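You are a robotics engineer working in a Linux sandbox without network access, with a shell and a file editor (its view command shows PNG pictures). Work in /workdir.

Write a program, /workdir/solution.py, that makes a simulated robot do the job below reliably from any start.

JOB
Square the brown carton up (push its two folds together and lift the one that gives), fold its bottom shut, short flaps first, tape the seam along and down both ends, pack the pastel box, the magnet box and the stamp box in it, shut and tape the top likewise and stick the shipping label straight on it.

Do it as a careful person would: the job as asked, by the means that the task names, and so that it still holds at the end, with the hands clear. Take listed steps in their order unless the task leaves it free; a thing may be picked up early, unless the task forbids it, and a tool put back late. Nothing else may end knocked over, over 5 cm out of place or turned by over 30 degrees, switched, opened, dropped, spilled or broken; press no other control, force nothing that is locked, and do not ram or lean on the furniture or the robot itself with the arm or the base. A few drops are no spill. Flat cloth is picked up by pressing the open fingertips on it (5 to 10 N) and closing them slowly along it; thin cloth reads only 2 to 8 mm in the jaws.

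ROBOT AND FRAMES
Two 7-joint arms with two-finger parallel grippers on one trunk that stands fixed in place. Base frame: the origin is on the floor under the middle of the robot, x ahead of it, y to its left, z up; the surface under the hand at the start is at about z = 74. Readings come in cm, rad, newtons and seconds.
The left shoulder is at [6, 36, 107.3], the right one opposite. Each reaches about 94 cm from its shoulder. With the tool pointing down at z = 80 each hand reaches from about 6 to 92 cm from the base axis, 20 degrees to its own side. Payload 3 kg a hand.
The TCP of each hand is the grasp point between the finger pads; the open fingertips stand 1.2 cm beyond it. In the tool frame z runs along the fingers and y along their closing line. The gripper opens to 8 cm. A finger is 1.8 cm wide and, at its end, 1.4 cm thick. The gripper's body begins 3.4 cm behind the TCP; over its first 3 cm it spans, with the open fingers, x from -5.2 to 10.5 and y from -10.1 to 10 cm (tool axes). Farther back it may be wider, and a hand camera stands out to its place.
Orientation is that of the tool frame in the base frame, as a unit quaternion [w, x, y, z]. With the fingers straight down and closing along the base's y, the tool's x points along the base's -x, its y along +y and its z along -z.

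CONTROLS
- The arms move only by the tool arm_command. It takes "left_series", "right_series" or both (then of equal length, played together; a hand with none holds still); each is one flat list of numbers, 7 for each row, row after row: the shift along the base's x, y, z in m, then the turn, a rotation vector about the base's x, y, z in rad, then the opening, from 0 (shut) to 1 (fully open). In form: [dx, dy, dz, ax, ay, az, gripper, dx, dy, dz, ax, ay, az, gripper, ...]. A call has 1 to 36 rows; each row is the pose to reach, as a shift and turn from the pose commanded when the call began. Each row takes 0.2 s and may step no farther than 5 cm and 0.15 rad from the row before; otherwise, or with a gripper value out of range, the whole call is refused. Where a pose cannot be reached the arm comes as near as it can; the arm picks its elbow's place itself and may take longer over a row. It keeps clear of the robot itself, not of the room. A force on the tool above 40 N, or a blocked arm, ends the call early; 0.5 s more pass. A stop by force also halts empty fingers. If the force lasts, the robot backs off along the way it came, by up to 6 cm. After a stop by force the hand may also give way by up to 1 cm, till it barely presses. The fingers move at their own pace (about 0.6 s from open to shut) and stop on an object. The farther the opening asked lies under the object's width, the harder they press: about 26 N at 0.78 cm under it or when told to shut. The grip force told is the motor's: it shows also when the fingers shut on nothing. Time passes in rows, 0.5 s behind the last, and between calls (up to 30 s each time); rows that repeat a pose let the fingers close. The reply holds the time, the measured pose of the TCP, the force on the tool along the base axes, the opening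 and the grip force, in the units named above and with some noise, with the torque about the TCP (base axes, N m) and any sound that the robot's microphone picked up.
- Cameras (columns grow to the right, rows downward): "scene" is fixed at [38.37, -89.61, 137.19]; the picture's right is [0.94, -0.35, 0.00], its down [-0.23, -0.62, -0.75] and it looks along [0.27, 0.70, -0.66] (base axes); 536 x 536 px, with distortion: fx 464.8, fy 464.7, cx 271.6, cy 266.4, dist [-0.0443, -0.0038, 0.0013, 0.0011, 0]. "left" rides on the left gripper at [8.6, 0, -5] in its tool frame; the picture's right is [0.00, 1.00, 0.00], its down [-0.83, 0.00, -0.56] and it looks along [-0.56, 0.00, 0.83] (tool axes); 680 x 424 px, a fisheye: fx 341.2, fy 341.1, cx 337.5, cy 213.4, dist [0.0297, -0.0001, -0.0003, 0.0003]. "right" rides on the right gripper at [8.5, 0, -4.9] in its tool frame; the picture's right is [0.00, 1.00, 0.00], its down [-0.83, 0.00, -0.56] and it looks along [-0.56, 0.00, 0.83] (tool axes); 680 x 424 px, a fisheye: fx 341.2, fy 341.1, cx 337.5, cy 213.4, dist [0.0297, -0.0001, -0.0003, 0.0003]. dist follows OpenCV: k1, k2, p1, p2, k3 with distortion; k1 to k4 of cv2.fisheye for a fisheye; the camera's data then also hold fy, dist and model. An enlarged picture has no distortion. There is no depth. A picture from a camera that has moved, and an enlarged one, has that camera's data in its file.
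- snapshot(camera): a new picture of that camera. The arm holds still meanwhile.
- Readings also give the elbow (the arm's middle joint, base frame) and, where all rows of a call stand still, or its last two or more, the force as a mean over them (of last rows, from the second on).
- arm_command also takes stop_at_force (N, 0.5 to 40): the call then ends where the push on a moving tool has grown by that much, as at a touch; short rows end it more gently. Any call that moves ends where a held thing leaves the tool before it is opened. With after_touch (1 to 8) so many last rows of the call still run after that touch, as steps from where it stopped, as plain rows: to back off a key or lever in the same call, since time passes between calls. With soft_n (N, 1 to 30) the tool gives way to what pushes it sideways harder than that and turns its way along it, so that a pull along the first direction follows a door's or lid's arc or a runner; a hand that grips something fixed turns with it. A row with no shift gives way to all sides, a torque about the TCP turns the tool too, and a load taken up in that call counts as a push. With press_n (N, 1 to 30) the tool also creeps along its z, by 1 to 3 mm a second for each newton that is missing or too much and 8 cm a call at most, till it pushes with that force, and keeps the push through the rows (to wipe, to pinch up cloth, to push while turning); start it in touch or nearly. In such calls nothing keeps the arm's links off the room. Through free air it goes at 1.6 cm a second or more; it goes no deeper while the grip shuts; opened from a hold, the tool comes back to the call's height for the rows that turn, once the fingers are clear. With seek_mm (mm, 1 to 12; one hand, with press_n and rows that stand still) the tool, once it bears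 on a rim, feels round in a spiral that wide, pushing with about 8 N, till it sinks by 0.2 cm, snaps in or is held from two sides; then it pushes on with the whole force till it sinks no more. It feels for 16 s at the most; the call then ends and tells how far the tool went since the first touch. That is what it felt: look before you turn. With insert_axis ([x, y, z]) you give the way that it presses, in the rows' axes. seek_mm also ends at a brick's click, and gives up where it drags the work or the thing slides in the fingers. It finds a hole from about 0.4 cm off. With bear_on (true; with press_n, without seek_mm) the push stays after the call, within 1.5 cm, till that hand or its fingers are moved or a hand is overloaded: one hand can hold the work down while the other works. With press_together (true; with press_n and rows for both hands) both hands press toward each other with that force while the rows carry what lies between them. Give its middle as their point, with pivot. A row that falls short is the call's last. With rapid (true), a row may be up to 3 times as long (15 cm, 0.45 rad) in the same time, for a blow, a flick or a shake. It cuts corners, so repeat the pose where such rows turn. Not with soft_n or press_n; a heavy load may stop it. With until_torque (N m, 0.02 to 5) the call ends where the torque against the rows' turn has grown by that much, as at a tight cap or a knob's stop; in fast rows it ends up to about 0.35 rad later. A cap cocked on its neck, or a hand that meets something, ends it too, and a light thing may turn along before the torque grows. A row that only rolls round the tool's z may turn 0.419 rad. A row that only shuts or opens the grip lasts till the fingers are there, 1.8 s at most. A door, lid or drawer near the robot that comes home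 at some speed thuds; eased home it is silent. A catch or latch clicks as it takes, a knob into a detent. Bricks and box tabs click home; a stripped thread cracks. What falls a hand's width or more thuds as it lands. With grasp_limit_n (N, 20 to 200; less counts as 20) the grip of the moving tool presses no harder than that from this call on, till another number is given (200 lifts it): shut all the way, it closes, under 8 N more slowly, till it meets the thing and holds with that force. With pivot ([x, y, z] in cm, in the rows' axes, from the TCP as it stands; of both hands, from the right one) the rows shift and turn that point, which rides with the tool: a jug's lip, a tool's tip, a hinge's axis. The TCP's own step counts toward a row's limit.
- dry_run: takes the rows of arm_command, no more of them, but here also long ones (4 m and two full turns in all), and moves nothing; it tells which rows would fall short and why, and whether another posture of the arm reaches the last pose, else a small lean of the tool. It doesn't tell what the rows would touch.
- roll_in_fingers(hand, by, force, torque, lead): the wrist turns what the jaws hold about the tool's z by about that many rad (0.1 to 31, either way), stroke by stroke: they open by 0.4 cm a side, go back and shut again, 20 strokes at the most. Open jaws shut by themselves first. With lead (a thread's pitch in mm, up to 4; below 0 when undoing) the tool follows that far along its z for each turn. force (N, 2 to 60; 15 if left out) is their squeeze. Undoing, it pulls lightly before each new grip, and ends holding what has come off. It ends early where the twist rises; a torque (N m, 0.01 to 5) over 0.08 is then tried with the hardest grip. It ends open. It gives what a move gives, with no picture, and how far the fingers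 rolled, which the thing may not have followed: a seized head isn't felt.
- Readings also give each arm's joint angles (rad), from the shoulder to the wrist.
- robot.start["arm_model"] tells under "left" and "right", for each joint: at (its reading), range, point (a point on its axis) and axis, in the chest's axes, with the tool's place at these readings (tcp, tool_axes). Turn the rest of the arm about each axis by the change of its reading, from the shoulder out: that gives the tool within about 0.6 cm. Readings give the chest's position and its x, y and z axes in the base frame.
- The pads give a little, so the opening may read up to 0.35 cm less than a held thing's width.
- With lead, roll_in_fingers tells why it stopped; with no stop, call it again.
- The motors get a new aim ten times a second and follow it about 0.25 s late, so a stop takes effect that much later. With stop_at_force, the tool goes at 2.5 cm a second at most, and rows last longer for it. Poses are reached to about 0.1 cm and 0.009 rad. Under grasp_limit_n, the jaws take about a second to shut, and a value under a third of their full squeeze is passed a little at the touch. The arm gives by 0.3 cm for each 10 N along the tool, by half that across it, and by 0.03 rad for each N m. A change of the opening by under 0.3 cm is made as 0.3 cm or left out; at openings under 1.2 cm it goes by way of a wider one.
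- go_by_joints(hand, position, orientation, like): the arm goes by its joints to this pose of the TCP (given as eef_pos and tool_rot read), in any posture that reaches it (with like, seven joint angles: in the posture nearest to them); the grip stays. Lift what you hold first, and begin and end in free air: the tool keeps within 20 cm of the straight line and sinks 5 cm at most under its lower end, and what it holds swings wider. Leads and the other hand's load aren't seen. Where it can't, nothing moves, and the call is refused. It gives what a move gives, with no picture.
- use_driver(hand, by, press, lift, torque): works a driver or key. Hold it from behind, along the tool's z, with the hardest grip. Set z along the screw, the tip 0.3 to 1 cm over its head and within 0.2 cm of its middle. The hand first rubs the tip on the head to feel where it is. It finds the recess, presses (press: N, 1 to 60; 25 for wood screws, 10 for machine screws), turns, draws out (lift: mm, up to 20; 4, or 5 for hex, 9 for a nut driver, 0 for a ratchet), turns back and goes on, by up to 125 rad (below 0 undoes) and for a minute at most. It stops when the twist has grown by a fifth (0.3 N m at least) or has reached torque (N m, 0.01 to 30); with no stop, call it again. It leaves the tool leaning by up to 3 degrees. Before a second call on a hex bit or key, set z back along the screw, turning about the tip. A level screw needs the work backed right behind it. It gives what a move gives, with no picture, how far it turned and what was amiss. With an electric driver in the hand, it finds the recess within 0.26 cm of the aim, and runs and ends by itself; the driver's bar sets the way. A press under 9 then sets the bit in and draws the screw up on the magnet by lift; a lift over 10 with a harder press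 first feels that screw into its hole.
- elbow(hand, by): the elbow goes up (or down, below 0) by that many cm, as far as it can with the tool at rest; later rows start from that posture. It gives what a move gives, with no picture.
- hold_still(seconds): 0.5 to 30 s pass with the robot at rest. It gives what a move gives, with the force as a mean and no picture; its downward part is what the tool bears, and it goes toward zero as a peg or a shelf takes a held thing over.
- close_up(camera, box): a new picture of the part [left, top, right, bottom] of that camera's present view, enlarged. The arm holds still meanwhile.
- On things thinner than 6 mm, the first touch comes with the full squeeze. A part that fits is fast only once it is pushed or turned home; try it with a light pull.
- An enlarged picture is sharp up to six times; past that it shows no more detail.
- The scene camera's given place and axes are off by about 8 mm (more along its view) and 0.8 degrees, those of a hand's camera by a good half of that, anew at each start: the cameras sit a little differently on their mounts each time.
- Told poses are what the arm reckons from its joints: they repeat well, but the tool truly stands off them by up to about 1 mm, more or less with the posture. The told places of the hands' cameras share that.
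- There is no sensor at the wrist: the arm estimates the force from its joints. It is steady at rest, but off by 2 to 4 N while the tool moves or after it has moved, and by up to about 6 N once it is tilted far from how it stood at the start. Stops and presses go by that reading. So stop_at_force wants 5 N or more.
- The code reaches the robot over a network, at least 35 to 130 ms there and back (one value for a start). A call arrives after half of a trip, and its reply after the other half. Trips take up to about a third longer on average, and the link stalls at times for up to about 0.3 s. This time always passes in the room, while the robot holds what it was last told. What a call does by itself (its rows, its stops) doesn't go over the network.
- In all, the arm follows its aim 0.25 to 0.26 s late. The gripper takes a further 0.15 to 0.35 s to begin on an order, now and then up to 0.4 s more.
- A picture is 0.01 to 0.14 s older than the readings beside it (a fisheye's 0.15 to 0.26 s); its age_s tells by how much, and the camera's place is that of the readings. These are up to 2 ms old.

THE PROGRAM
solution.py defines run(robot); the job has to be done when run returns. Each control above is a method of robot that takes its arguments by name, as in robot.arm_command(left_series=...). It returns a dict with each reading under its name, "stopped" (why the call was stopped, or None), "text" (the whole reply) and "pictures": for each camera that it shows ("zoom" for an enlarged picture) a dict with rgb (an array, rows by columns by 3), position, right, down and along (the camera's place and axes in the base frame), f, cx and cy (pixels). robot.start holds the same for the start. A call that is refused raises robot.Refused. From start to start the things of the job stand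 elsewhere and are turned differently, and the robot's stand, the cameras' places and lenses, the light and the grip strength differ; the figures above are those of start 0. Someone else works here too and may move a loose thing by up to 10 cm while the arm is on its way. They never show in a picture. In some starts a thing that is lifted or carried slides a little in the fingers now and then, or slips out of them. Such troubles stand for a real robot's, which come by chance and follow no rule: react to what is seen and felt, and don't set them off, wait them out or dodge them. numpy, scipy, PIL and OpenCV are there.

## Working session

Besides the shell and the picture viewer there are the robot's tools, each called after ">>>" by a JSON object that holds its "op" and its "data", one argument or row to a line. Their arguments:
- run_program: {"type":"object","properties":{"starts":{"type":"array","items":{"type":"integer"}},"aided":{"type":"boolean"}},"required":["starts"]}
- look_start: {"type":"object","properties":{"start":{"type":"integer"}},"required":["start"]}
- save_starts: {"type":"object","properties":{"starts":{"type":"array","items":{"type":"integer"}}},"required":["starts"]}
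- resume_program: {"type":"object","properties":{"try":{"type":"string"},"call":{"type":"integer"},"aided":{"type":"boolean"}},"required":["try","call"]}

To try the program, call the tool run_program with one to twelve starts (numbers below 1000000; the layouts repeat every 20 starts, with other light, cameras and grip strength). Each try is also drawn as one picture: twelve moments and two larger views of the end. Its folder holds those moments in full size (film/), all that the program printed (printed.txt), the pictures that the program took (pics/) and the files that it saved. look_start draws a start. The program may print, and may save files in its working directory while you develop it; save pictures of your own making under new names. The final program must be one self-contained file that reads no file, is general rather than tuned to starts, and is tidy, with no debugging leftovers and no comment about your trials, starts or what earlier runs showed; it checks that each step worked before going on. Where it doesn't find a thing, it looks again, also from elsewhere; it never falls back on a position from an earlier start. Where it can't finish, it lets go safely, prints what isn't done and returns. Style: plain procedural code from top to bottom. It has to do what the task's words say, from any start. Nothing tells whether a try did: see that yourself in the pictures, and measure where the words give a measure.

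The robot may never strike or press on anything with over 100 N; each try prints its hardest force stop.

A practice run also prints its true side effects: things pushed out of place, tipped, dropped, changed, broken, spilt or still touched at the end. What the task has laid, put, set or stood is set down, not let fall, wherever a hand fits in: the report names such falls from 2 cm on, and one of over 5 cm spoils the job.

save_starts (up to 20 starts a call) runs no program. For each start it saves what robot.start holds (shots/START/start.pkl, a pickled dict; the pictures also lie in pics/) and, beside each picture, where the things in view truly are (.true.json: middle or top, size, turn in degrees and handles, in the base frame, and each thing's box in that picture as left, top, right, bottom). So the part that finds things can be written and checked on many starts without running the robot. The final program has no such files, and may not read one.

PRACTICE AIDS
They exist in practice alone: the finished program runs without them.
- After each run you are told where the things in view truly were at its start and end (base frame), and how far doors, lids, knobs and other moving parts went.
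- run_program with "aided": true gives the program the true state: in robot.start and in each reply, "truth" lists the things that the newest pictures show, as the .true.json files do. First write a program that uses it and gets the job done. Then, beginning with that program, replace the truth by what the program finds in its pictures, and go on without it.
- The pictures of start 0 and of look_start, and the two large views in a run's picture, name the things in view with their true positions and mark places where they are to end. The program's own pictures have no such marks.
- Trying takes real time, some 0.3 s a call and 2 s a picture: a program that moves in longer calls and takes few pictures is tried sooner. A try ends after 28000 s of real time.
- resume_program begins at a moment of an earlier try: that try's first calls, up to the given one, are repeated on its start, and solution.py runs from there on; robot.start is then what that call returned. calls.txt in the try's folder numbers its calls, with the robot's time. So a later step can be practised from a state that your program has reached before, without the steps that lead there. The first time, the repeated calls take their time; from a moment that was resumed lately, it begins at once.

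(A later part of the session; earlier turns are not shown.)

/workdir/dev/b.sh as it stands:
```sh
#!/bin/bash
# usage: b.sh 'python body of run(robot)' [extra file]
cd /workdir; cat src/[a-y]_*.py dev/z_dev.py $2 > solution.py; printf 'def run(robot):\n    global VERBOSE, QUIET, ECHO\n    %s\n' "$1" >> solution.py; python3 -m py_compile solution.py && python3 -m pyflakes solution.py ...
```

>>> {"op": "run_program", "data": {
  "starts": [40]
}}

```text
start 40: the program ran to its end; ended at 1007 s after 591 calls; force stops 0; side effects: none; picture: runs/081_start40/film.png
truly, at the start (base frame, cm): brown carton middle [61.0, -26.5, 74.2], turned -90.0 degrees; pastel box middle [48.6, -7.0, 75.3], turned 79.0 degrees; brown carton inside top [56.6, -26.5, 81.8], turned -90.0 degrees; magnet box middle [56.2, 10.5, 75.6], turned -86.0 degrees; stamp box middle [58.4, -8.4, 75.8], turned 36.0 degrees; shipping label middle [72.0, 2.5, 81.5], turned -90.0 degrees; label feeder middle [74.6, 2.5, 77.7], turned -90.0 degrees; brown carton front bottom flap middle [52.1, -26.5, 74.2], turned to 0.0 degrees (shut 90.0, open 0.0); brown carton left bottom flap middle [52.5, -23.0, 74.8], turned to 0.0 degrees (shut 90.0, open 0.0); brown carton back bottom flap middle [52.1, -41.5, 75.1], turned to 0.0 degrees (shut 90.0, open 0.0); brown carton right bottom flap middle [52.5, -45.0, 74.4], turned to -0.0 degrees (shut 90.0, open 0.0); brown carton left wall middle [61.0, -23.0, 74.8], turned to 2.0 degrees (shut 90.0, open 0.0); brown carton back wall middle [61.0, -41.5, 75.1], turned to 178.0 degrees (shut 90.0, open 0.0); brown carton right wall middle [61.0, -45.0, 74.4], turned to 2.0 degrees (shut 90.0, open 0.0); brown carton left top flap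 middle [69.5, -23.0, 74.8], turned to 0.0 degrees (shut 90.0, open 0.0); brown carton front top flap middle [69.9, -26.5, 74.2], turned to 0.0 degrees (shut 90.0, open 0.0)
truly, at the end (base frame, cm): brown carton middle [55.7, -17.5, 79.2], turned 0.0 degrees; shipping label middle [55.8, -21.8, 84.5], turned -88.0 degrees; brown carton front top flap middle [55.7, -21.3, 84.3], turned to 90.4 degrees (shut 90.0, open 0.0); brown carton back top flap middle [56.4, -29.0, 84.3], turned to 90.2 degrees (shut 90.0, open 0.0); brown carton back wall middle [56.4, -32.8, 79.2], turned to 92.5 degrees (shut 90.0, open 0.0); brown carton left top flap middle [48.7, -25.0, 83.6], turned to 94.8 degrees (shut 90.0, open 0.0); brown carton right top flap middle [63.5, -25.3, 83.5], turned to 96.1 degrees (shut 90.0, open 0.0); brown carton left wall middle [44.9, -25.2, 79.2], turned to 87.5 degrees (shut 90.0, open 0.0); label feeder middle [74.6, 2.6, 77.7], turned -90.0 degrees; red tape gun middle [62.9, -65.4, 76.9], turned 10.0 degrees; brown carton right wall middle [67.3, -25.1, 79.2], turned to 87.5 degrees (shut 90.0, open 0.0)
truly, parts that move: brown carton front bottom flap turns from 90 (shut) to 0 (open) degrees: 0 at the start, 0 to 90.4 on the way, 90 at the end; brown carton left bottom flap turns from 90 (shut) to 0 (open) degrees: 0 at the start, 0 to 159.5 on the way, 91.4 at the end; brown carton back bottom flap turns from 90 (shut) to 0 (open) degrees: 0 at the start, -1.7 to 90.5 on the way, 90 at the end; brown carton right bottom flap turns from 90 (shut) to 0 (open) degrees: -0 at the start, -0.8 to 162.2 on the way, 92.7 at the end; brown carton left wall turns from 90 (shut) to 0 (open) degrees: 2 at the start, 2 to 109 on the way, 87.5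 at the end; brown carton back wall turns from 90 (shut) to 0 (open) degrees: 178 at the start, 71 to 178 on the way, 92.5 at the end; brown carton right wall turns from 90 (shut) to 0 (open) degrees: 2 at the start, 2 to 109 on the way, 87.5 at the end; brown carton left top flap turns from 90 (shut) to 0 (open) degrees: 0 at the start, -36.2 to 159.8 on the way, 94.8 at the end
The carton is packed, taped and labelled.
```

View /workdir/runs/081_start40/film.png

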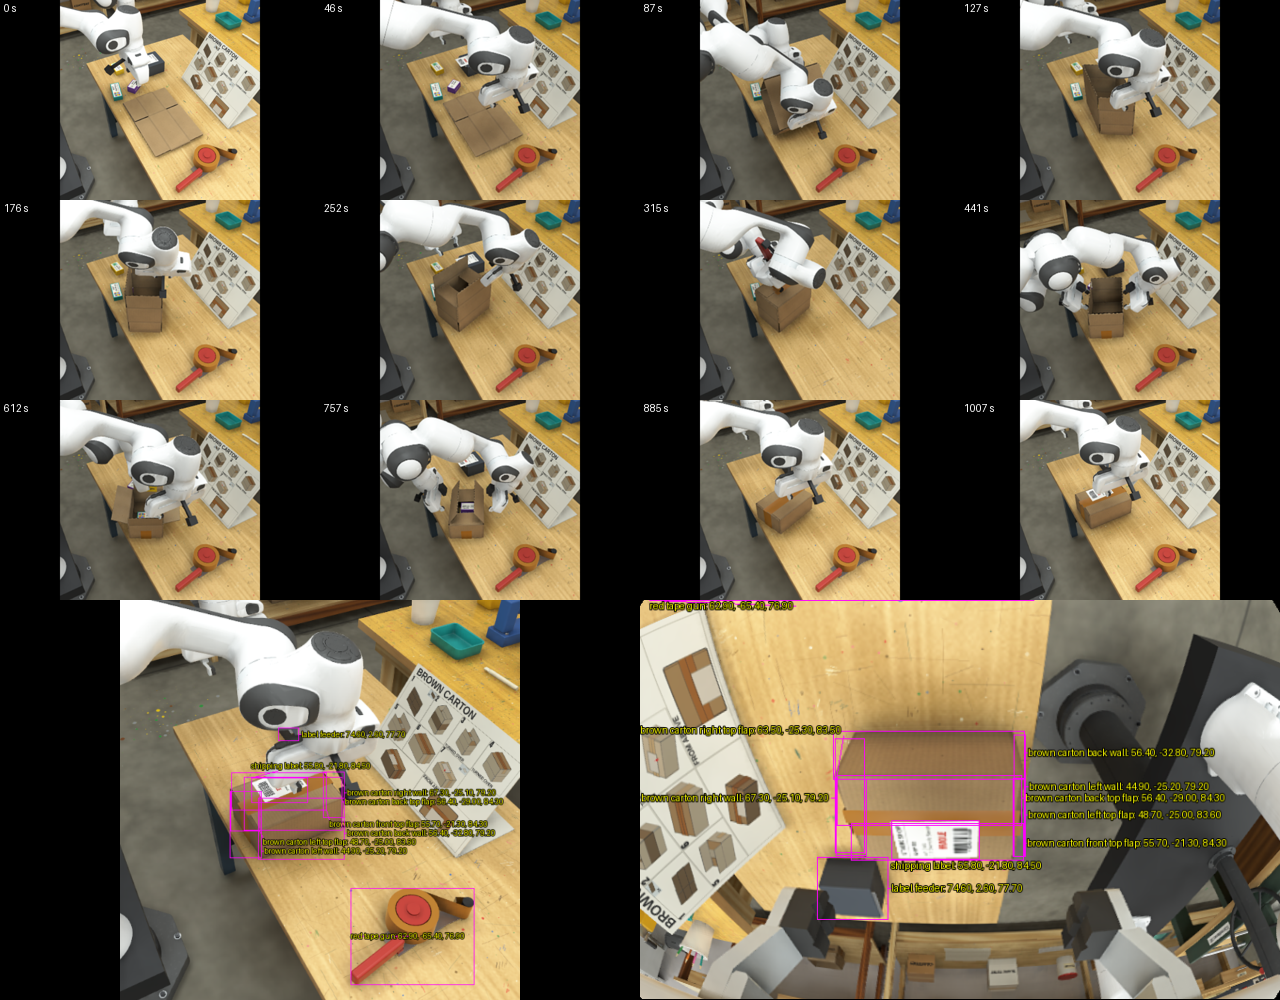

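```bash
cd /workdir; cp solution.py dev/fallback_081.py; ls runs/081_start40 runs/081_start40/film; cat runs/081_start40/printed.txt
```

```text
runs/081_start40:
calls.txt
film
film.png
pics
printed.txt
solution.py

runs/081_start40/film:
00_0s.png
01_46s.png
02_87s.png
03_127s.png
04_176s.png
05_252s.png
06_315s.png
07_441s.png
08_612s.png
09_757s.png
10_885s.png
11_1007s.png
The carton is packed, taped and labelled.
```

```bash
cd /workdir; ls -ld --time-style=full-iso runs/07[2-9]* runs/08* | awk '{print $7,$9}' | cut -c1-8,19-; ls -l --time-style=full-iso runs/081_start40 | awk '{print $7,$9}'; ls -l --time-style=full-iso runs/081_start40/pics | awk 'NR%25==2{print $7,$9}'; ls runs/081_start40/pics | wc -l; ls runs/075_start6/pics | wc -l; uptime; df -h /workdir | tail -1
```

```text
16:10:47 runs/072_start7
16:17:22 runs/073_start7
16:22:44 runs/074_start7
16:58:55 runs/075_start19
16:41:19 runs/075_start4
16:54:17 runs/075_start5
16:55:08 runs/075_start6
17:20:01 runs/076_start4
17:47:35 runs/077_start5
18:05:36 runs/078_start4
18:13:58 runs/079_start5
18:19:42 runs/080_start0
18:19:35 runs/080_start10
18:20:50 runs/080_start19
18:19:46 runs/080_start2
18:20:57 runs/080_start5
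18:20:42 runs/080_start7
18:19:50 runs/080_start8
18:21:19 runs/080_start9
18:55:53 runs/081_start40
 
00:00:00.000000000 calls.txt
18:55:53.311142813 film
00:00:00.000000000 film.png
18:54:48.851877109 pics
18:54:49.191145692 printed.txt
18:23:23.527304601 solution.py
00:00:00.000000000 000_left.json
00:00:00.000000000 057_right.png
00:00:00.000000000 200_right.json
00:00:00.000000000 332_right.png
00:00:00.000000000 439_left.json
00:00:00.000000000 577_right.png
138
132
 18:56:26 up 13:08,  0 users,  load average: 0.22, 0.08, 0.03
/dev/vda        252G  3.6G   78G   5% /
```

```bash
cd /workdir; dev/b.sh 'ECHO=False; dev_run(robot,STEPS)'
```

```text
(no output)
```

>>> {"op": "run_program", "data": {
  "starts": [102,104,105,107,108,109,110,111,112,113,114,115],
  "aided": true
}}

```text
start 102: the program ran to its end; ended at 998 s after 594 calls; force stops 0; side effects: parcel label is still touched; picture: runs/082_start102/film.png
truly, at the start (base frame, cm): brown carton middle [66.5, -19.9, 74.2], turned -98.0 degrees; pastel box middle [56.4, 0.9, 75.3], turned -178.0 degrees; brown carton inside top [62.1, -19.2, 81.8], turned -98.0 degrees; magnet box middle [54.5, 11.5, 75.6], turned 116.0 degrees; stamp box middle [80.7, -0.2, 75.8], turned 51.0 degrees; shipping label middle [78.7, 15.3, 81.5], turned -106.0 degrees; brown carton back bottom flap middle [55.5, -33.4, 75.1], turned to 0.0 degrees (shut 90.0, open 0.0); brown carton front bottom flap middle [57.7, -18.6, 74.2], turned to 0.0 degrees (shut 90.0, open 0.0); brown carton right bottom flap middle [55.4, -36.9, 74.4], turned to -0.0 degrees (shut 90.0, open 0.0); brown carton left bottom flap middle [58.6, -15.2, 74.8], turned to 0.0 degrees (shut 90.0, open 0.0); brown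 carton back wall middle [64.3, -34.7, 75.1], turned to 178.0 degrees (shut 90.0, open 0.0); label feeder middle [81.2, 14.5, 77.7], turned -106.0 degrees; brown carton right wall middle [63.8, -38.2, 74.4], turned to 2.0 degrees (shut 90.0, open 0.0); brown carton left wall middle [67.0, -16.4, 74.8], turned to 2.0 degrees (shut 90.0, open 0.0); brown carton back top flap middle [73.1, -36.0, 75.1], turned to 0.0 degrees (shut 90.0, open 0.0); brown carton right top flap middle [72.2, -39.4, 74.4], turned to -0.0 degrees (shut 90.0, open 0.0)
truly, at the end (base frame, cm): brown carton middle [60.4, -14.4, 79.2], turned 0.0 degrees; shipping label middle [53.5, -1.8, 103.4], turned -90.0 degrees; brown carton front top flap middle [60.4, -18.2, 84.3], turned to 90.5 degrees (shut 90.0, open 0.0); brown carton back top flap middle [61.0, -25.9, 84.3], turned to 90.3 degrees (shut 90.0, open 0.0); brown carton back wall middle [61.0, -29.7, 79.2], turned to 92.3 degrees (shut 90.0, open 0.0); brown carton left top flap middle [53.3, -21.9, 83.5], turned to 96.1 degrees (shut 90.0, open 0.0); brown carton right top flap middle [68.1, -22.2, 83.7], turned to 93.6 degrees (shut 90.0, open 0.0); red tape gun middle [68.5, -55.6, 76.9], turned 10.0 degrees; brown carton left wall middle [49.5, -22.1, 79.2], turned to 87.7 degrees (shut 90.0, open 0.0); brown carton right wall middle [71.9, -22.1, 79.2], turned to 87.7 degrees (shut 90.0, open 0.0); label feeder middle [81.1, 14.6, 77.7], turned -106.0 degrees
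truly, parts that move: brown carton back bottom flap turns from 90 (shut) to 0 (open) degrees: 0 at the start, -1.8 to 90.5 on the way, 90 at the end; brown carton front bottom flap turns from 90 (shut) to 0 (open) degrees: 0 at the start, -0.1 to 90.5 on the way, 90 at the end; brown carton right bottom flap turns from 90 (shut) to 0 (open) degrees: -0 at the start, -0.4 to 162.6 on the way, 93 at the end; brown carton left bottom flap turns from 90 (shut) to 0 (open) degrees: 0 at the start, -1.4 to 159.9 on the way, 91.4 at the end; brown carton back wall turns from 90 (shut) to 0 (open) degrees: 178 at the start, 71.1 to 178 on the way, 92.3 at the end; brown carton right wall turns from 90 (shut) to 0 (open) degrees: 2 at the start, 2 to 108.9 on the way, 87.7 at the end; brown carton left wall turns from 90 (shut) to 0 (open) degrees: 2 at the start, 2 to 108.9 on the way, 87.7 at the end; brown carton back top flap turns from 90 (shut) to 0 (open) degrees: 0 at the start, -122.3 to 90.4 on the way, 90.3 at the end
FAILED at call 594 stick_label>need <run_path>.Failed: the label is not on the carton

start 104: the program ran to its end; ended at 1091 s after 665 calls; force stops 0; side effects: none; picture: runs/082_start104/film.png
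truly, at the start (base frame, cm): brown carton middle [50.3, -26.0, 74.2], turned -95.0 degrees; pastel box middle [39.7, 5.7, 75.3], turned 102.0 degrees; brown carton inside top [45.9, -25.6, 81.8], turned -95.0 degrees; magnet box middle [49.2, 4.9, 75.6], turned 59.0 degrees; stamp box middle [53.9, -6.0, 75.8], turned -112.0 degrees; shipping label middle [66.7, 3.5, 81.5], turned -85.0 degrees; label feeder middle [69.2, 3.7, 77.7], turned -85.0 degrees; brown carton back bottom flap middle [40.1, -40.2, 75.1], turned to 0.0 degrees (shut 90.0, open 0.0); brown carton back wall middle [49.0, -40.9, 75.1], turned to 178.0 degrees (shut 90.0, open 0.0); brown carton back top flap middle [57.8, -41.7, 75.1], turned to 0.0 degrees (shut 90.0, open 0.0); brown carton front bottom flap middle [41.4, -25.2, 74.2], turned to 0.0 degrees (shut 90.0, open 0.0); brown carton left bottom flap middle [42.1, -21.8, 74.8], turned to 0.0 degrees (shut 90.0, open 0.0); brown carton left wall middle [50.6, -22.5, 74.8], turned to 2.0 degrees (shut 90.0, open 0.0); brown carton front top flap middle [59.1, -26.8, 74.2], turned to 0.0 degrees (shut 90.0, open 0.0); brown carton left top flap middle [59.1, -23.3, 74.8], turned to 0.0 degrees (shut 90.0, open 0.0); red tape gun middle [52.9, -60.6, 76.9], turned 10.0 degrees
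truly, at the end (base frame, cm): brown carton middle [56.3, -16.7, 79.2], turned 0.0 degrees; shipping label middle [56.5, -21.0, 84.5], turned -89.0 degrees; brown carton front top flap middle [56.3, -20.6, 84.3], turned to 90.4 degrees (shut 90.0, open 0.0); brown carton back top flap middle [57.0, -28.3, 84.3], turned to 90.3 degrees (shut 90.0, open 0.0); brown carton back wall middle [57.0, -32.1, 79.2], turned to 92.5 degrees (shut 90.0, open 0.0); brown carton left top flap middle [49.3, -24.3, 83.6], turned to 94.9 degrees (shut 90.0, open 0.0); brown carton right top flap middle [64.0, -24.5, 83.6], turned to 95.1 degrees (shut 90.0, open 0.0); red tape gun middle [53.0, -60.3, 76.9], turned 10.0 degrees; label feeder middle [69.2, 3.7, 77.7], turned -85.0 degrees; brown carton left wall middle [45.5, -24.5, 79.2], turned to 87.6 degrees (shut 90.0, open 0.0); brown carton right wall middle [67.8, -24.3, 79.2], turned to 87.6 degrees (shut 90.0, open 0.0); carton leaflet middle [85.8, -27.4, 87.3], turned -81.0 degrees
truly, parts that move: brown carton back bottom flap turns from 90 (shut) to 0 (open) degrees: 0 at the start, -1.7 to 90.5 on the way, 90 at the end; brown carton back wall turns from 90 (shut) to 0 (open) degrees: 178 at the start, 71 to 178 on the way, 92.5 at the end; brown carton back top flap turns from 90 (shut) to 0 (open) degrees: 0 at the start, -122.8 to 90.5 on the way, 90.3 at the end; brown carton front bottom flap turns from 90 (shut) to 0 (open) degrees: 0 at the start, -0.2 to 90.5 on the way, 90 at the end; brown carton left bottom flap turns from 90 (shut) to 0 (open) degrees: 0 at the start, -1.4 to 161 on the way, 91.9 at the end; brown carton left wall turns from 90 (shut) to 0 (open) degrees: 2 at the start, 2 to 109 on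 the way, 87.6 at the end; brown carton front top flap turns from 90 (shut) to 0 (open) degrees: 0 at the start, -124.3 to 90.4 on the way, 90.4 at the end; brown carton left top flap turns from 90 (shut) to 0 (open) degrees: 0 at the start, -36.2 to 160.3 on the way, 94.9 at the end
== end at call 664 t=1091

start 105: the program ran to its end; ended at 974 s after 602 calls; force stops 0; side effects: none; picture: runs/082_start105/film.png
truly, at the start (base frame, cm): brown carton middle [44.4, -17.1, 74.2], turned -86.0 degrees; pastel box middle [47.3, 29.1, 75.3], turned -138.0 degrees; brown carton inside top [39.9, -17.4, 81.8], turned -86.0 degrees; magnet box middle [33.0, 13.7, 75.6], turned 149.0 degrees; stamp box middle [47.8, 6.9, 75.8], turned 152.0 degrees; shipping label middle [60.6, 16.5, 81.5], turned -102.0 degrees; label feeder middle [63.1, 15.9, 77.7], turned -102.0 degrees; brown carton back top flap middle [54.3, -31.5, 75.1], turned to 0.0 degrees (shut 90.0, open 0.0); brown carton front top flap middle [53.3, -16.5, 74.2], turned to 0.0 degrees (shut 90.0, open 0.0); brown carton back wall middle [45.4, -32.1, 75.1], turned to 178.0 degrees (shut 90.0, open 0.0); brown carton left top flap middle [52.6, -13.0, 74.8], turned to 0.0 degrees (shut 90.0, open 0.0); brown carton left wall middle [44.1, -13.6, 74.8], turned to 2.0 degrees (shut 90.0, open 0.0); brown carton right wall middle [45.7, -35.6, 74.4], turned to 2.0 degrees (shut 90.0, open 0.0); brown carton back bottom flap middle [36.6, -32.7, 75.1], turned to 0.0 degrees (shut 90.0, open 0.0); brown carton front bottom flap middle [35.5, -17.7, 74.2], turned to 0.0 degrees (shut 90.0, open 0.0); brown carton left bottom flap middle [35.7, -14.2, 74.8], turned to 0.0 degrees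 (shut 90.0, open 0.0)
truly, at the end (base frame, cm): brown carton middle [55.6, -14.6, 79.2], turned 0.0 degrees; shipping label middle [55.9, -19.1, 84.5], turned -87.0 degrees; brown carton front top flap middle [55.6, -18.4, 84.3], turned to 90.4 degrees (shut 90.0, open 0.0); brown carton back top flap middle [56.3, -26.1, 84.3], turned to 90.3 degrees (shut 90.0, open 0.0); brown carton back wall middle [56.3, -29.9, 79.2], turned to 92.5 degrees (shut 90.0, open 0.0); red tape gun middle [47.9, -50.1, 76.9], turned 10.0 degrees; brown carton left top flap middle [48.5, -22.1, 83.7], turned to 93.3 degrees (shut 90.0, open 0.0); brown carton right top flap middle [63.3, -22.3, 83.5], turned to 96.3 degrees (shut 90.0, open 0.0); label feeder middle [63.1, 15.9, 77.7], turned -102.0 degrees; brown carton left wall middle [44.7, -22.3, 79.2], turned to 87.5 degrees (shut 90.0, open 0.0); brown carton right wall middle [67.1, -22.2, 79.2], turned to 87.5 degrees (shut 90.0, open 0.0); carton leaflet middle [83.0, -24.9, 87.3], turned -88.0 degrees
truly, parts that move: brown carton back top flap turns from 90 (shut) to 0 (open) degrees: 0 at the start, -121.7 to 90.5 on the way, 90.3 at the end; brown carton front top flap turns from 90 (shut) to 0 (open) degrees: 0 at the start, -124.4 to 90.4 on the way, 90.4 at the end; brown carton back wall turns from 90 (shut) to 0 (open) degrees: 178 at the start, 71.1 to 178 on the way, 92.5 at the end; brown carton left top flap turns from 90 (shut) to 0 (open) degrees: 0 at the start, -36.4 to 157.8 on the way, 93.3 at the end; brown carton left wall turns from 90 (shut) to 0 (open) degrees: 2 at the start, 2 to 108.9 on the way, 87.5 at the end; brown carton right wall turns from 90 (shut) to 0 (open) degrees: 2 at the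 start, 2 to 108.9 on the way, 87.5 at the end; brown carton back bottom flap turns from 90 (shut) to 0 (open) degrees: 0 at the start, -1.7 to 90.5 on the way, 90 at the end; brown carton front bottom flap turns from 90 (shut) to 0 (open) degrees: 0 at the start, 0 to 90.4 on the way, 90 at the end
== end at call 602 t=974

start 107: the program ran to its end; ended at 982 s after 585 calls; force stops 0; side effects: none; picture: runs/082_start107/film.png
truly, at the start (base frame, cm): brown carton middle [57.1, -17.6, 74.2], turned -83.0 degrees; pastel box middle [62.3, -0.2, 75.3], turned -12.0 degrees; brown carton inside top [52.7, -18.1, 81.8], turned -83.0 degrees; magnet box middle [58.1, 22.9, 75.6], turned 68.0 degrees; stamp box middle [50.0, 12.1, 75.8], turned -159.0 degrees; shipping label middle [73.7, 6.7, 81.5], turned -95.0 degrees; brown carton back wall middle [59.0, -32.4, 75.1], turned to 178.0 degrees (shut 90.0, open 0.0); brown carton right wall middle [59.4, -36.0, 74.4], turned to 2.0 degrees (shut 90.0, open 0.0); brown carton back top flap middle [67.8, -31.4, 75.1], turned to 0.0 degrees (shut 90.0, open 0.0); brown carton back bottom flap middle [50.2, -33.5, 75.1], turned to 0.0 degrees (shut 90.0, open 0.0); brown carton right top flap middle [67.9, -34.9, 74.4], turned to -0.0 degrees (shut 90.0, open 0.0); brown carton right bottom flap middle [51.0, -37.0, 74.4], turned to -0.0 degrees (shut 90.0, open 0.0); label feeder middle [76.3, 6.5, 77.7], turned -95.0 degrees; brown carton left wall middle [56.7, -14.1, 74.8], turned to 2.0 degrees (shut 90.0, open 0.0); brown carton front top flap middle [66.0, -16.5, 74.2], turned to 0.0 degrees (shut 90.0, open 0.0); brown carton front bottom flap middle [48.3, -18.7, 74.2],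 turned to 0.0 degrees (shut 90.0, open 0.0)
truly, at the end (base frame, cm): brown carton middle [56.9, -15.6, 79.2], turned 0.0 degrees; shipping label middle [57.1, -20.3, 84.5], turned -89.0 degrees; brown carton front top flap middle [56.9, -19.4, 84.3], turned to 90.5 degrees (shut 90.0, open 0.0); brown carton back top flap middle [57.4, -27.2, 84.3], turned to 90.3 degrees (shut 90.0, open 0.0); brown carton back wall middle [57.4, -31.0, 79.2], turned to 91.9 degrees (shut 90.0, open 0.0); brown carton left top flap middle [49.8, -23.2, 83.5], turned to 95.7 degrees (shut 90.0, open 0.0); brown carton right top flap middle [64.5, -23.4, 83.7], turned to 93.2 degrees (shut 90.0, open 0.0); red tape gun middle [62.9, -55.8, 76.9], turned 10.0 degrees; brown carton left wall middle [46.0, -23.3, 79.2], turned to 88.1 degrees (shut 90.0, open 0.0); brown carton right wall middle [68.4, -23.3, 79.2], turned to 88.1 degrees (shut 90.0, open 0.0); brown carton back bottom flap middle [57.4, -27.2, 74.2], turned to 90.0 degrees (shut 90.0, open 0.0); label feeder middle [76.3, 6.5, 77.7], turned -95.0 degrees
truly, parts that move: brown carton back wall turns from 90 (shut) to 0 (open) degrees: 178 at the start, 70.8 to 178 on the way, 91.9 at the end; brown carton right wall turns from 90 (shut) to 0 (open) degrees: 2 at the start, 2 to 109.2 on the way, 88.1 at the end; brown carton back top flap turns from 90 (shut) to 0 (open) degrees: 0 at the start, -122.7 to 90.5 on the way, 90.3 at the end; brown carton back bottom flap turns from 90 (shut) to 0 (open) degrees: 0 at the start, -1.8 to 90.6 on the way, 90 at the end; brown carton right top flap turns from 90 (shut) to 0 (open) degrees: -0 at the start, -35.4 to 157.1 on the way, 93.2 at the end; brown carton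 right bottom flap turns from 90 (shut) to 0 (open) degrees: -0 at the start, -0.8 to 162.4 on the way, 92.8 at the end; brown carton left wall turns from 90 (shut) to 0 (open) degrees: 2 at the start, 2 to 109.2 on the way, 88.1 at the end; brown carton front top flap turns from 90 (shut) to 0 (open) degrees: 0 at the start, -123.6 to 90.5 on the way, 90.5 at the end
== end at call 585 t=982

start 108: the program ran to its end; ended at 1109 s after 642 calls; force stops 0; side effects: none; picture: runs/082_start108/film.png
truly, at the start (base frame, cm): brown carton middle [66.3, -23.8, 74.2], turned -80.0 degrees; pastel box middle [49.0, -0.8, 75.3], turned -114.0 degrees; brown carton inside top [62.0, -24.6, 81.8], turned -80.0 degrees; magnet box middle [82.3, -2.8, 75.6], turned -77.0 degrees; stamp box middle [66.1, -5.0, 75.8], turned -25.0 degrees; shipping label middle [68.6, 13.4, 81.5], turned -100.0 degrees; brown carton back bottom flap middle [60.2, -40.1, 75.1], turned to 0.0 degrees (shut 90.0, open 0.0); brown carton right bottom flap middle [61.2, -43.5, 74.4], turned to -0.0 degrees (shut 90.0, open 0.0); brown carton front bottom flap middle [57.6, -25.3, 74.2], turned to 0.0 degrees (shut 90.0, open 0.0); brown carton left bottom flap middle [57.4, -21.8, 74.8], turned to 0.0 degrees (shut 90.0, open 0.0); brown carton back wall middle [69.0, -38.6, 75.1], turned to 178.0 degrees (shut 90.0, open 0.0); brown carton right wall middle [69.6, -42.0, 74.4], turned to 2.0 degrees (shut 90.0, open 0.0); brown carton left wall middle [65.7, -20.3, 74.8], turned to 2.0 degrees (shut 90.0, open 0.0); red tape gun middle [62.9, -60.6, 76.9], turned 10.0 degrees; brown carton back top flap middle [77.7, -37.0, 75.1], turned to 0.0 degrees (shut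 90.0, open 0.0); brown carton right top flap middle [77.9, -40.5, 74.4], turned to -0.0 degrees (shut 90.0, open 0.0)
truly, at the end (base frame, cm): brown carton middle [58.6, -15.3, 79.2], turned 0.0 degrees; shipping label middle [58.6, -19.7, 84.5], turned -89.0 degrees; brown carton back top flap middle [59.3, -26.8, 84.3], turned to 90.2 degrees (shut 90.0, open 0.0); brown carton front top flap middle [58.6, -19.1, 84.3], turned to 90.4 degrees (shut 90.0, open 0.0); brown carton back wall middle [59.4, -30.6, 79.2], turned to 92.5 degrees (shut 90.0, open 0.0); brown carton left top flap middle [51.6, -22.9, 83.5], turned to 96.3 degrees (shut 90.0, open 0.0); brown carton right top flap middle [66.4, -23.1, 83.7], turned to 94.0 degrees (shut 90.0, open 0.0); brown carton left wall middle [47.8, -23.1, 79.2], turned to 87.5 degrees (shut 90.0, open 0.0); red tape gun middle [64.4, -60.0, 76.9], turned 9.0 degrees; label feeder middle [71.1, 13.0, 77.7], turned -100.0 degrees; brown carton right wall middle [70.2, -22.9, 79.2], turned to 87.5 degrees (shut 90.0, open 0.0)
truly, parts that move: brown carton back bottom flap turns from 90 (shut) to 0 (open) degrees: 0 at the start, -1.8 to 90.5 on the way, 90 at the end; brown carton right bottom flap turns from 90 (shut) to 0 (open) degrees: -0 at the start, -1.1 to 162.3 on the way, 92.8 at the end; brown carton front bottom flap turns from 90 (shut) to 0 (open) degrees: 0 at the start, 0 to 90.4 on the way, 90 at the end; brown carton left bottom flap turns from 90 (shut) to 0 (open) degrees: 0 at the start, -0.9 to 158.7 on the way, 90.7 at the end; brown carton back wall turns from 90 (shut) to 0 (open) degrees: 178 at the start, 70.8 to 178 on the way, 92.5 at the end; brown carton right wall turns from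 90 (shut) to 0 (open) degrees: 2 at the start, 2 to 109.2 on the way, 87.5 at the end; brown carton left wall turns from 90 (shut) to 0 (open) degrees: 2 at the start, 2 to 109.2 on the way, 87.5 at the end; brown carton back top flap turns from 90 (shut) to 0 (open) degrees: 0 at the start, -122.5 to 90.4 on the way, 90.2 at the end
== end at call 642 t=1109

start 109: the program ran to its end; ended at 959 s after 589 calls; force stops 0; side effects: none; picture: runs/082_start109/film.png
truly, at the start (base frame, cm): brown carton middle [48.6, -16.7, 74.2], turned -102.0 degrees; pastel box middle [40.9, 2.9, 75.3], turned 172.0 degrees; brown carton inside top [44.2, -15.7, 81.8], turned -102.0 degrees; magnet box middle [41.7, 13.3, 75.6], turned 80.0 degrees; stamp box middle [52.5, 6.2, 75.8], turned -83.0 degrees; shipping label middle [63.8, 10.7, 81.5], turned -97.0 degrees; brown carton back top flap middle [54.1, -33.2, 75.1], turned to 0.0 degrees (shut 90.0, open 0.0); brown carton back wall middle [45.4, -31.3, 75.1], turned to 178.0 degrees (shut 90.0, open 0.0); brown carton front top flap middle [57.3, -18.5, 74.2], turned to 0.0 degrees (shut 90.0, open 0.0); brown carton right top flap middle [53.0, -36.5, 74.4], turned to -0.0 degrees (shut 90.0, open 0.0); brown carton left top flap middle [57.6, -15.0, 74.8], turned to 0.0 degrees (shut 90.0, open 0.0); brown carton right wall middle [44.7, -34.8, 74.4], turned to 2.0 degrees (shut 90.0, open 0.0); brown carton left wall middle [49.3, -13.2, 74.8], turned to 2.0 degrees (shut 90.0, open 0.0); carton leaflet middle [79.9, -29.4, 87.3], turned -99.0 degrees; brown carton back bottom flap middle [36.8, -29.5, 75.1], turned to 0.0 degrees (shut 90.0, open 0.0); brown carton right bottom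 flap middle [36.4, -33.0, 74.4], turned to -0.0 degrees (shut 90.0, open 0.0)
truly, at the end (base frame, cm): brown carton middle [53.2, -16.2, 79.2], turned 1.0 degrees; shipping label middle [53.7, -20.8, 84.5], turned -87.0 degrees; brown carton front top flap middle [53.3, -20.0, 84.3], turned to 90.4 degrees (shut 90.0, open 0.0); brown carton back top flap middle [54.2, -27.7, 84.3], turned to 90.3 degrees (shut 90.0, open 0.0); brown carton back wall middle [54.3, -31.5, 79.2], turned to 92.6 degrees (shut 90.0, open 0.0); brown carton left top flap middle [46.4, -23.9, 83.6], turned to 94.6 degrees (shut 90.0, open 0.0); red tape gun middle [48.1, -55.5, 76.9], turned 11.0 degrees; brown carton right top flap middle [61.1, -23.8, 83.6], turned to 95.0 degrees (shut 90.0, open 0.0); brown carton left wall middle [42.6, -24.2, 79.2], turned to 87.4 degrees (shut 90.0, open 0.0); label feeder middle [66.4, 10.4, 77.7], turned -97.0 degrees; brown carton right wall middle [64.9, -23.6, 79.2], turned to 87.4 degrees (shut 90.0, open 0.0); carton leaflet middle [79.9, -29.4, 87.3], turned -99.0 degrees
truly, parts that move: brown carton back top flap turns from 90 (shut) to 0 (open) degrees: 0 at the start, -123.8 to 90.5 on the way, 90.3 at the end; brown carton back wall turns from 90 (shut) to 0 (open) degrees: 178 at the start, 71.1 to 178 on the way, 92.6 at the end; brown carton front top flap turns from 90 (shut) to 0 (open) degrees: 0 at the start, -124.9 to 90.4 on the way, 90.4 at the end; brown carton right top flap turns from 90 (shut) to 0 (open) degrees: -0 at the start, -37.1 to 160.7 on the way, 95 at the end; brown carton left top flap turns from 90 (shut) to 0 (open) degrees: 0 at the start, -36.7 to 159.8 on the way, 94.6 at the end; brown carton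 right wall turns from 90 (shut) to 0 (open) degrees: 2 at the start, 2 to 108.9 on the way, 87.4 at the end; brown carton left wall turns from 90 (shut) to 0 (open) degrees: 2 at the start, 2 to 108.9 on the way, 87.4 at the end; brown carton back bottom flap turns from 90 (shut) to 0 (open) degrees: 0 at the start, -1.7 to 90.5 on the way, 90 at the end
== end at call 589 t=959

start 110: the program ran to its end; ended at 1137 s after 693 calls; force stops 0; side effects: none; picture: runs/082_start110/film.png
truly, at the start (base frame, cm): brown carton middle [58.3, -29.0, 74.2], turned -91.0 degrees; pastel box middle [49.4, 5.3, 75.3], turned 70.0 degrees; brown carton inside top [53.8, -28.9, 81.8], turned -91.0 degrees; magnet box middle [69.8, -8.0, 75.6], turned -27.0 degrees; stamp box middle [51.1, -11.0, 75.8], turned -20.0 degrees; shipping label middle [64.3, 4.0, 81.5], turned -84.0 degrees; brown carton back bottom flap middle [49.2, -43.9, 75.1], turned to 0.0 degrees (shut 90.0, open 0.0); brown carton right bottom flap middle [49.6, -47.4, 74.4], turned to -0.0 degrees (shut 90.0, open 0.0); brown carton back wall middle [58.1, -44.0, 75.1], turned to 178.0 degrees (shut 90.0, open 0.0); brown carton right wall middle [58.1, -47.5, 74.4], turned to 2.0 degrees (shut 90.0, open 0.0); brown carton front bottom flap middle [49.4, -28.9, 74.2], turned to 0.0 degrees (shut 90.0, open 0.0); red tape gun middle [57.9, -65.6, 76.9], turned 10.0 degrees; brown carton back top flap middle [67.0, -44.1, 75.1], turned to 0.0 degrees (shut 90.0, open 0.0); brown carton right top flap middle [66.6, -47.6, 74.4], turned to -0.0 degrees (shut 90.0, open 0.0); brown carton left bottom flap middle [49.8, -25.4, 74.8], turned to 0.0 degrees (shut 90.0, open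 0.0); label feeder middle [66.9, 4.2, 77.7], turned -84.0 degrees
truly, at the end (base frame, cm): brown carton middle [55.8, -16.6, 79.2], turned 0.0 degrees; shipping label middle [55.8, -21.1, 84.5], turned -89.0 degrees; brown carton front top flap middle [55.8, -20.4, 84.3], turned to 90.4 degrees (shut 90.0, open 0.0); brown carton back top flap middle [56.4, -28.2, 84.3], turned to 90.3 degrees (shut 90.0, open 0.0); brown carton back wall middle [56.4, -32.0, 79.2], turned to 92.5 degrees (shut 90.0, open 0.0); brown carton left top flap middle [48.7, -24.2, 83.5], turned to 95.7 degrees (shut 90.0, open 0.0); brown carton right top flap middle [63.5, -24.4, 83.5], turned to 95.8 degrees (shut 90.0, open 0.0); label feeder middle [66.9, 4.2, 77.7], turned -84.0 degrees; brown carton left wall middle [44.9, -24.3, 79.2], turned to 87.5 degrees (shut 90.0, open 0.0); red tape gun middle [58.0, -65.3, 76.9], turned 10.0 degrees; brown carton right wall middle [67.3, -24.3, 79.2], turned to 87.5 degrees (shut 90.0, open 0.0)
truly, parts that move: brown carton back bottom flap turns from 90 (shut) to 0 (open) degrees: 0 at the start, -1.8 to 90.5 on the way, 90 at the end; brown carton right bottom flap turns from 90 (shut) to 0 (open) degrees: -0 at the start, -0.9 to 161.2 on the way, 92.1 at the end; brown carton back wall turns from 90 (shut) to 0 (open) degrees: 178 at the start, 71 to 178 on the way, 92.5 at the end; brown carton right wall turns from 90 (shut) to 0 (open) degrees: 2 at the start, 2 to 109 on the way, 87.5 at the end; brown carton front bottom flap turns from 90 (shut) to 0 (open) degrees: 0 at the start, 0 to 90.5 on the way, 90 at the end; brown carton back top flap turns from 90 (shut) to 0 (open) degrees: 0 at the start, -122.2 to 90.5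 on the way, 90.3 at the end; brown carton right top flap turns from 90 (shut) to 0 (open) degrees: -0 at the start, -37.1 to 161.7 on the way, 95.8 at the end; brown carton left bottom flap turns from 90 (shut) to 0 (open) degrees: 0 at the start, -1.5 to 161.3 on the way, 92.3 at the end
== end at call 691 t=1137

start 111: the program ran to its end; ended at 1152 s after 654 calls; force stops 1, the hardest at 40 N; side effects: none; picture: runs/082_start111/film.png
truly, at the start (base frame, cm): brown carton middle [44.5, -14.1, 74.2], turned -85.0 degrees; pastel box middle [34.7, 15.0, 75.3], turned -73.0 degrees; brown carton inside top [40.0, -14.5, 81.8], turned -85.0 degrees; magnet box middle [44.2, 8.7, 75.6], turned -115.0 degrees; stamp box middle [67.4, 9.9, 75.8], turned 20.0 degrees; shipping label middle [54.9, 23.4, 81.5], turned -70.0 degrees; label feeder middle [57.3, 24.3, 77.7], turned -70.0 degrees; brown carton back wall middle [45.7, -29.0, 75.1], turned to 178.0 degrees (shut 90.0, open 0.0); brown carton back top flap middle [54.6, -28.3, 75.1], turned to 0.0 degrees (shut 90.0, open 0.0); brown carton right wall middle [46.0, -32.6, 74.4], turned to 2.0 degrees (shut 90.0, open 0.0); brown carton right top flap middle [54.5, -31.8, 74.4], turned to -0.0 degrees (shut 90.0, open 0.0); brown carton back bottom flap middle [36.9, -29.8, 75.1], turned to 0.0 degrees (shut 90.0, open 0.0); brown carton front top flap middle [53.3, -13.4, 74.2], turned to 0.0 degrees (shut 90.0, open 0.0); brown carton right bottom flap middle [37.6, -33.2, 74.4], turned to -0.0 degrees (shut 90.0, open 0.0); brown carton left wall middle [44.2, -10.6, 74.8], turned to 2.0 degrees (shut 90.0, open 0.0); brown carton left top flap middle [52.7, -9.9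, 74.8], turned to 0.0 degrees (shut 90.0, open 0.0)
truly, at the end (base frame, cm): brown carton middle [45.7, -15.7, 79.2], turned 44.0 degrees; stamp box middle [51.3, -21.3, 81.9], turned -45.0 degrees; shipping label middle [54.9, 23.4, 81.5], turned -70.0 degrees; red tape gun middle [27.3, -33.9, 77.5], turned -39.0 degrees; brown carton front top flap middle [47.4, -17.5, 87.2], turned to 40.7 degrees (shut 90.0, open 0.0); brown carton left top flap middle [45.8, -26.0, 83.5], turned to 95.8 degrees (shut 90.0, open 0.0); brown carton left wall middle [43.1, -28.8, 79.2], turned to 87.5 degrees (shut 90.0, open 0.0); brown carton right top flap middle [56.7, -16.1, 83.6], turned to 94.4 degrees (shut 90.0, open 0.0); brown carton back top flap middle [55.5, -25.1, 87.7], turned to 27.0 degrees (shut 90.0, open 0.0); brown carton right wall middle [59.3, -13.3, 79.2], turned to 87.5 degrees (shut 90.0, open 0.0); label feeder middle [57.3, 24.3, 77.7], turned -70.0 degrees
truly, parts that move: brown carton back wall turns from 90 (shut) to 0 (open) degrees: 178 at the start, 70.8 to 178 on the way, 92.5 at the end; brown carton back top flap turns from 90 (shut) to 0 (open) degrees: 0 at the start, -122.1 to 90.4 on the way, 27 at the end; brown carton right wall turns from 90 (shut) to 0 (open) degrees: 2 at the start, 2 to 109.2 on the way, 87.5 at the end; brown carton right top flap turns from 90 (shut) to 0 (open) degrees: -0 at the start, -36.3 to 159.4 on the way, 94.4 at the end; brown carton back bottom flap turns from 90 (shut) to 0 (open) degrees: 0 at the start, -1.7 to 90.5 on the way, 90 at the end; brown carton front top flap turns from 90 (shut) to 0 (open) degrees: 0 at the start, -124.3 to 90.5 on the way, 40.7 at the end; brown carton right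 bottom flap turns from 90 (shut) to 0 (open) degrees: -0 at the start, -0.9 to 162.1 on the way, 92.7 at the end; brown carton left wall turns from 90 (shut) to 0 (open) degrees: 2 at the start, 2 to 109.2 on the way, 87.5 at the end
FAILED at call 653 tape_top>seal>fetch_gun>take_gun <run_path>.Failed: the tape gun could not be taken raise Failed('the tape gun could not be taken')

start 112: the program ran to its end; ended at 1221 s after 766 calls; force stops 0; side effects: none; picture: runs/082_start112/film.png
truly, at the start (base frame, cm): brown carton middle [45.3, -21.1, 74.2], turned -91.0 degrees; pastel box middle [35.9, 8.7, 75.3], turned -77.0 degrees; brown carton inside top [40.8, -21.0, 81.8], turned -91.0 degrees; magnet box middle [46.0, -1.3, 75.6], turned 80.0 degrees; stamp box middle [59.0, -2.4, 75.8], turned 85.0 degrees; shipping label middle [51.2, 12.8, 81.5], turned -90.0 degrees; brown carton back wall middle [44.9, -36.1, 75.1], turned to 178.0 degrees (shut 90.0, open 0.0); label feeder middle [53.8, 12.8, 77.7], turned -90.0 degrees; brown carton back top flap middle [53.8, -36.3, 75.1], turned to 0.0 degrees (shut 90.0, open 0.0); brown carton left wall middle [45.3, -17.6, 74.8], turned to 2.0 degrees (shut 90.0, open 0.0); brown carton front top flap middle [54.1, -21.3, 74.2], turned to 0.0 degrees (shut 90.0, open 0.0); brown carton right wall middle [44.9, -39.6, 74.4], turned to 2.0 degrees (shut 90.0, open 0.0); brown carton left top flap middle [53.8, -17.8, 74.8], turned to 0.0 degrees (shut 90.0, open 0.0); brown carton back bottom flap middle [36.1, -35.9, 75.1], turned to 0.0 degrees (shut 90.0, open 0.0); brown carton right top flap middle [53.4, -39.8, 74.4], turned to -0.0 degrees (shut 90.0, open 0.0); brown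 carton front bottom flap middle [36.4, -20.9, 74.2], turned to 0.0 degrees (shut 90.0, open 0.0)
truly, at the end (base frame, cm): brown carton middle [50.5, -17.3, 79.2], turned -2.0 degrees; shipping label middle [50.4, -21.7, 84.5], turned -91.0 degrees; brown carton front top flap middle [50.3, -21.1, 84.3], turned to 90.4 degrees (shut 90.0, open 0.0); brown carton back top flap middle [50.6, -28.9, 84.3], turned to 90.2 degrees (shut 90.0, open 0.0); brown carton back wall middle [50.5, -32.7, 79.2], turned to 92.5 degrees (shut 90.0, open 0.0); brown carton left top flap middle [43.1, -24.6, 83.5], turned to 95.8 degrees (shut 90.0, open 0.0); brown carton right top flap middle [57.8, -25.4, 83.7], turned to 93.3 degrees (shut 90.0, open 0.0); red tape gun middle [47.9, -60.9, 76.9], turned 11.0 degrees; label feeder middle [53.7, 12.8, 77.7], turned -90.0 degrees; brown carton left wall middle [39.3, -24.6, 79.2], turned to 87.5 degrees (shut 90.0, open 0.0); brown carton right wall middle [61.7, -25.4, 79.2], turned to 87.5 degrees (shut 90.0, open 0.0); carton leaflet middle [76.6, -24.3, 87.3], turned -90.0 degrees
truly, parts that move: brown carton back wall turns from 90 (shut) to 0 (open) degrees: 178 at the start, 70.5 to 178 on the way, 92.5 at the end; brown carton back top flap turns from 90 (shut) to 0 (open) degrees: 0 at the start, -122.7 to 90.4 on the way, 90.2 at the end; brown carton left wall turns from 90 (shut) to 0 (open) degrees: 2 at the start, 2 to 109.5 on the way, 87.5 at the end; brown carton front top flap turns from 90 (shut) to 0 (open) degrees: 0 at the start, -124.4 to 90.5 on the way, 90.4 at the end; brown carton right wall turns from 90 (shut) to 0 (open) degrees: 2 at the start, 2 to 109.5 on the way, 87.5 at the end; brown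 carton left top flap turns from 90 (shut) to 0 (open) degrees: 0 at the start, -36.4 to 161.8 on the way, 95.8 at the end; brown carton back bottom flap turns from 90 (shut) to 0 (open) degrees: 0 at the start, -1.8 to 90.5 on the way, 90 at the end; brown carton right top flap turns from 90 (shut) to 0 (open) degrees: -0 at the start, -35.7 to 157.7 on the way, 93.3 at the end
== end at call 766 t=1221

start 113: the program ran to its end; ended at 998 s after 612 calls; force stops 0; side effects: none; picture: runs/082_start113/film.png
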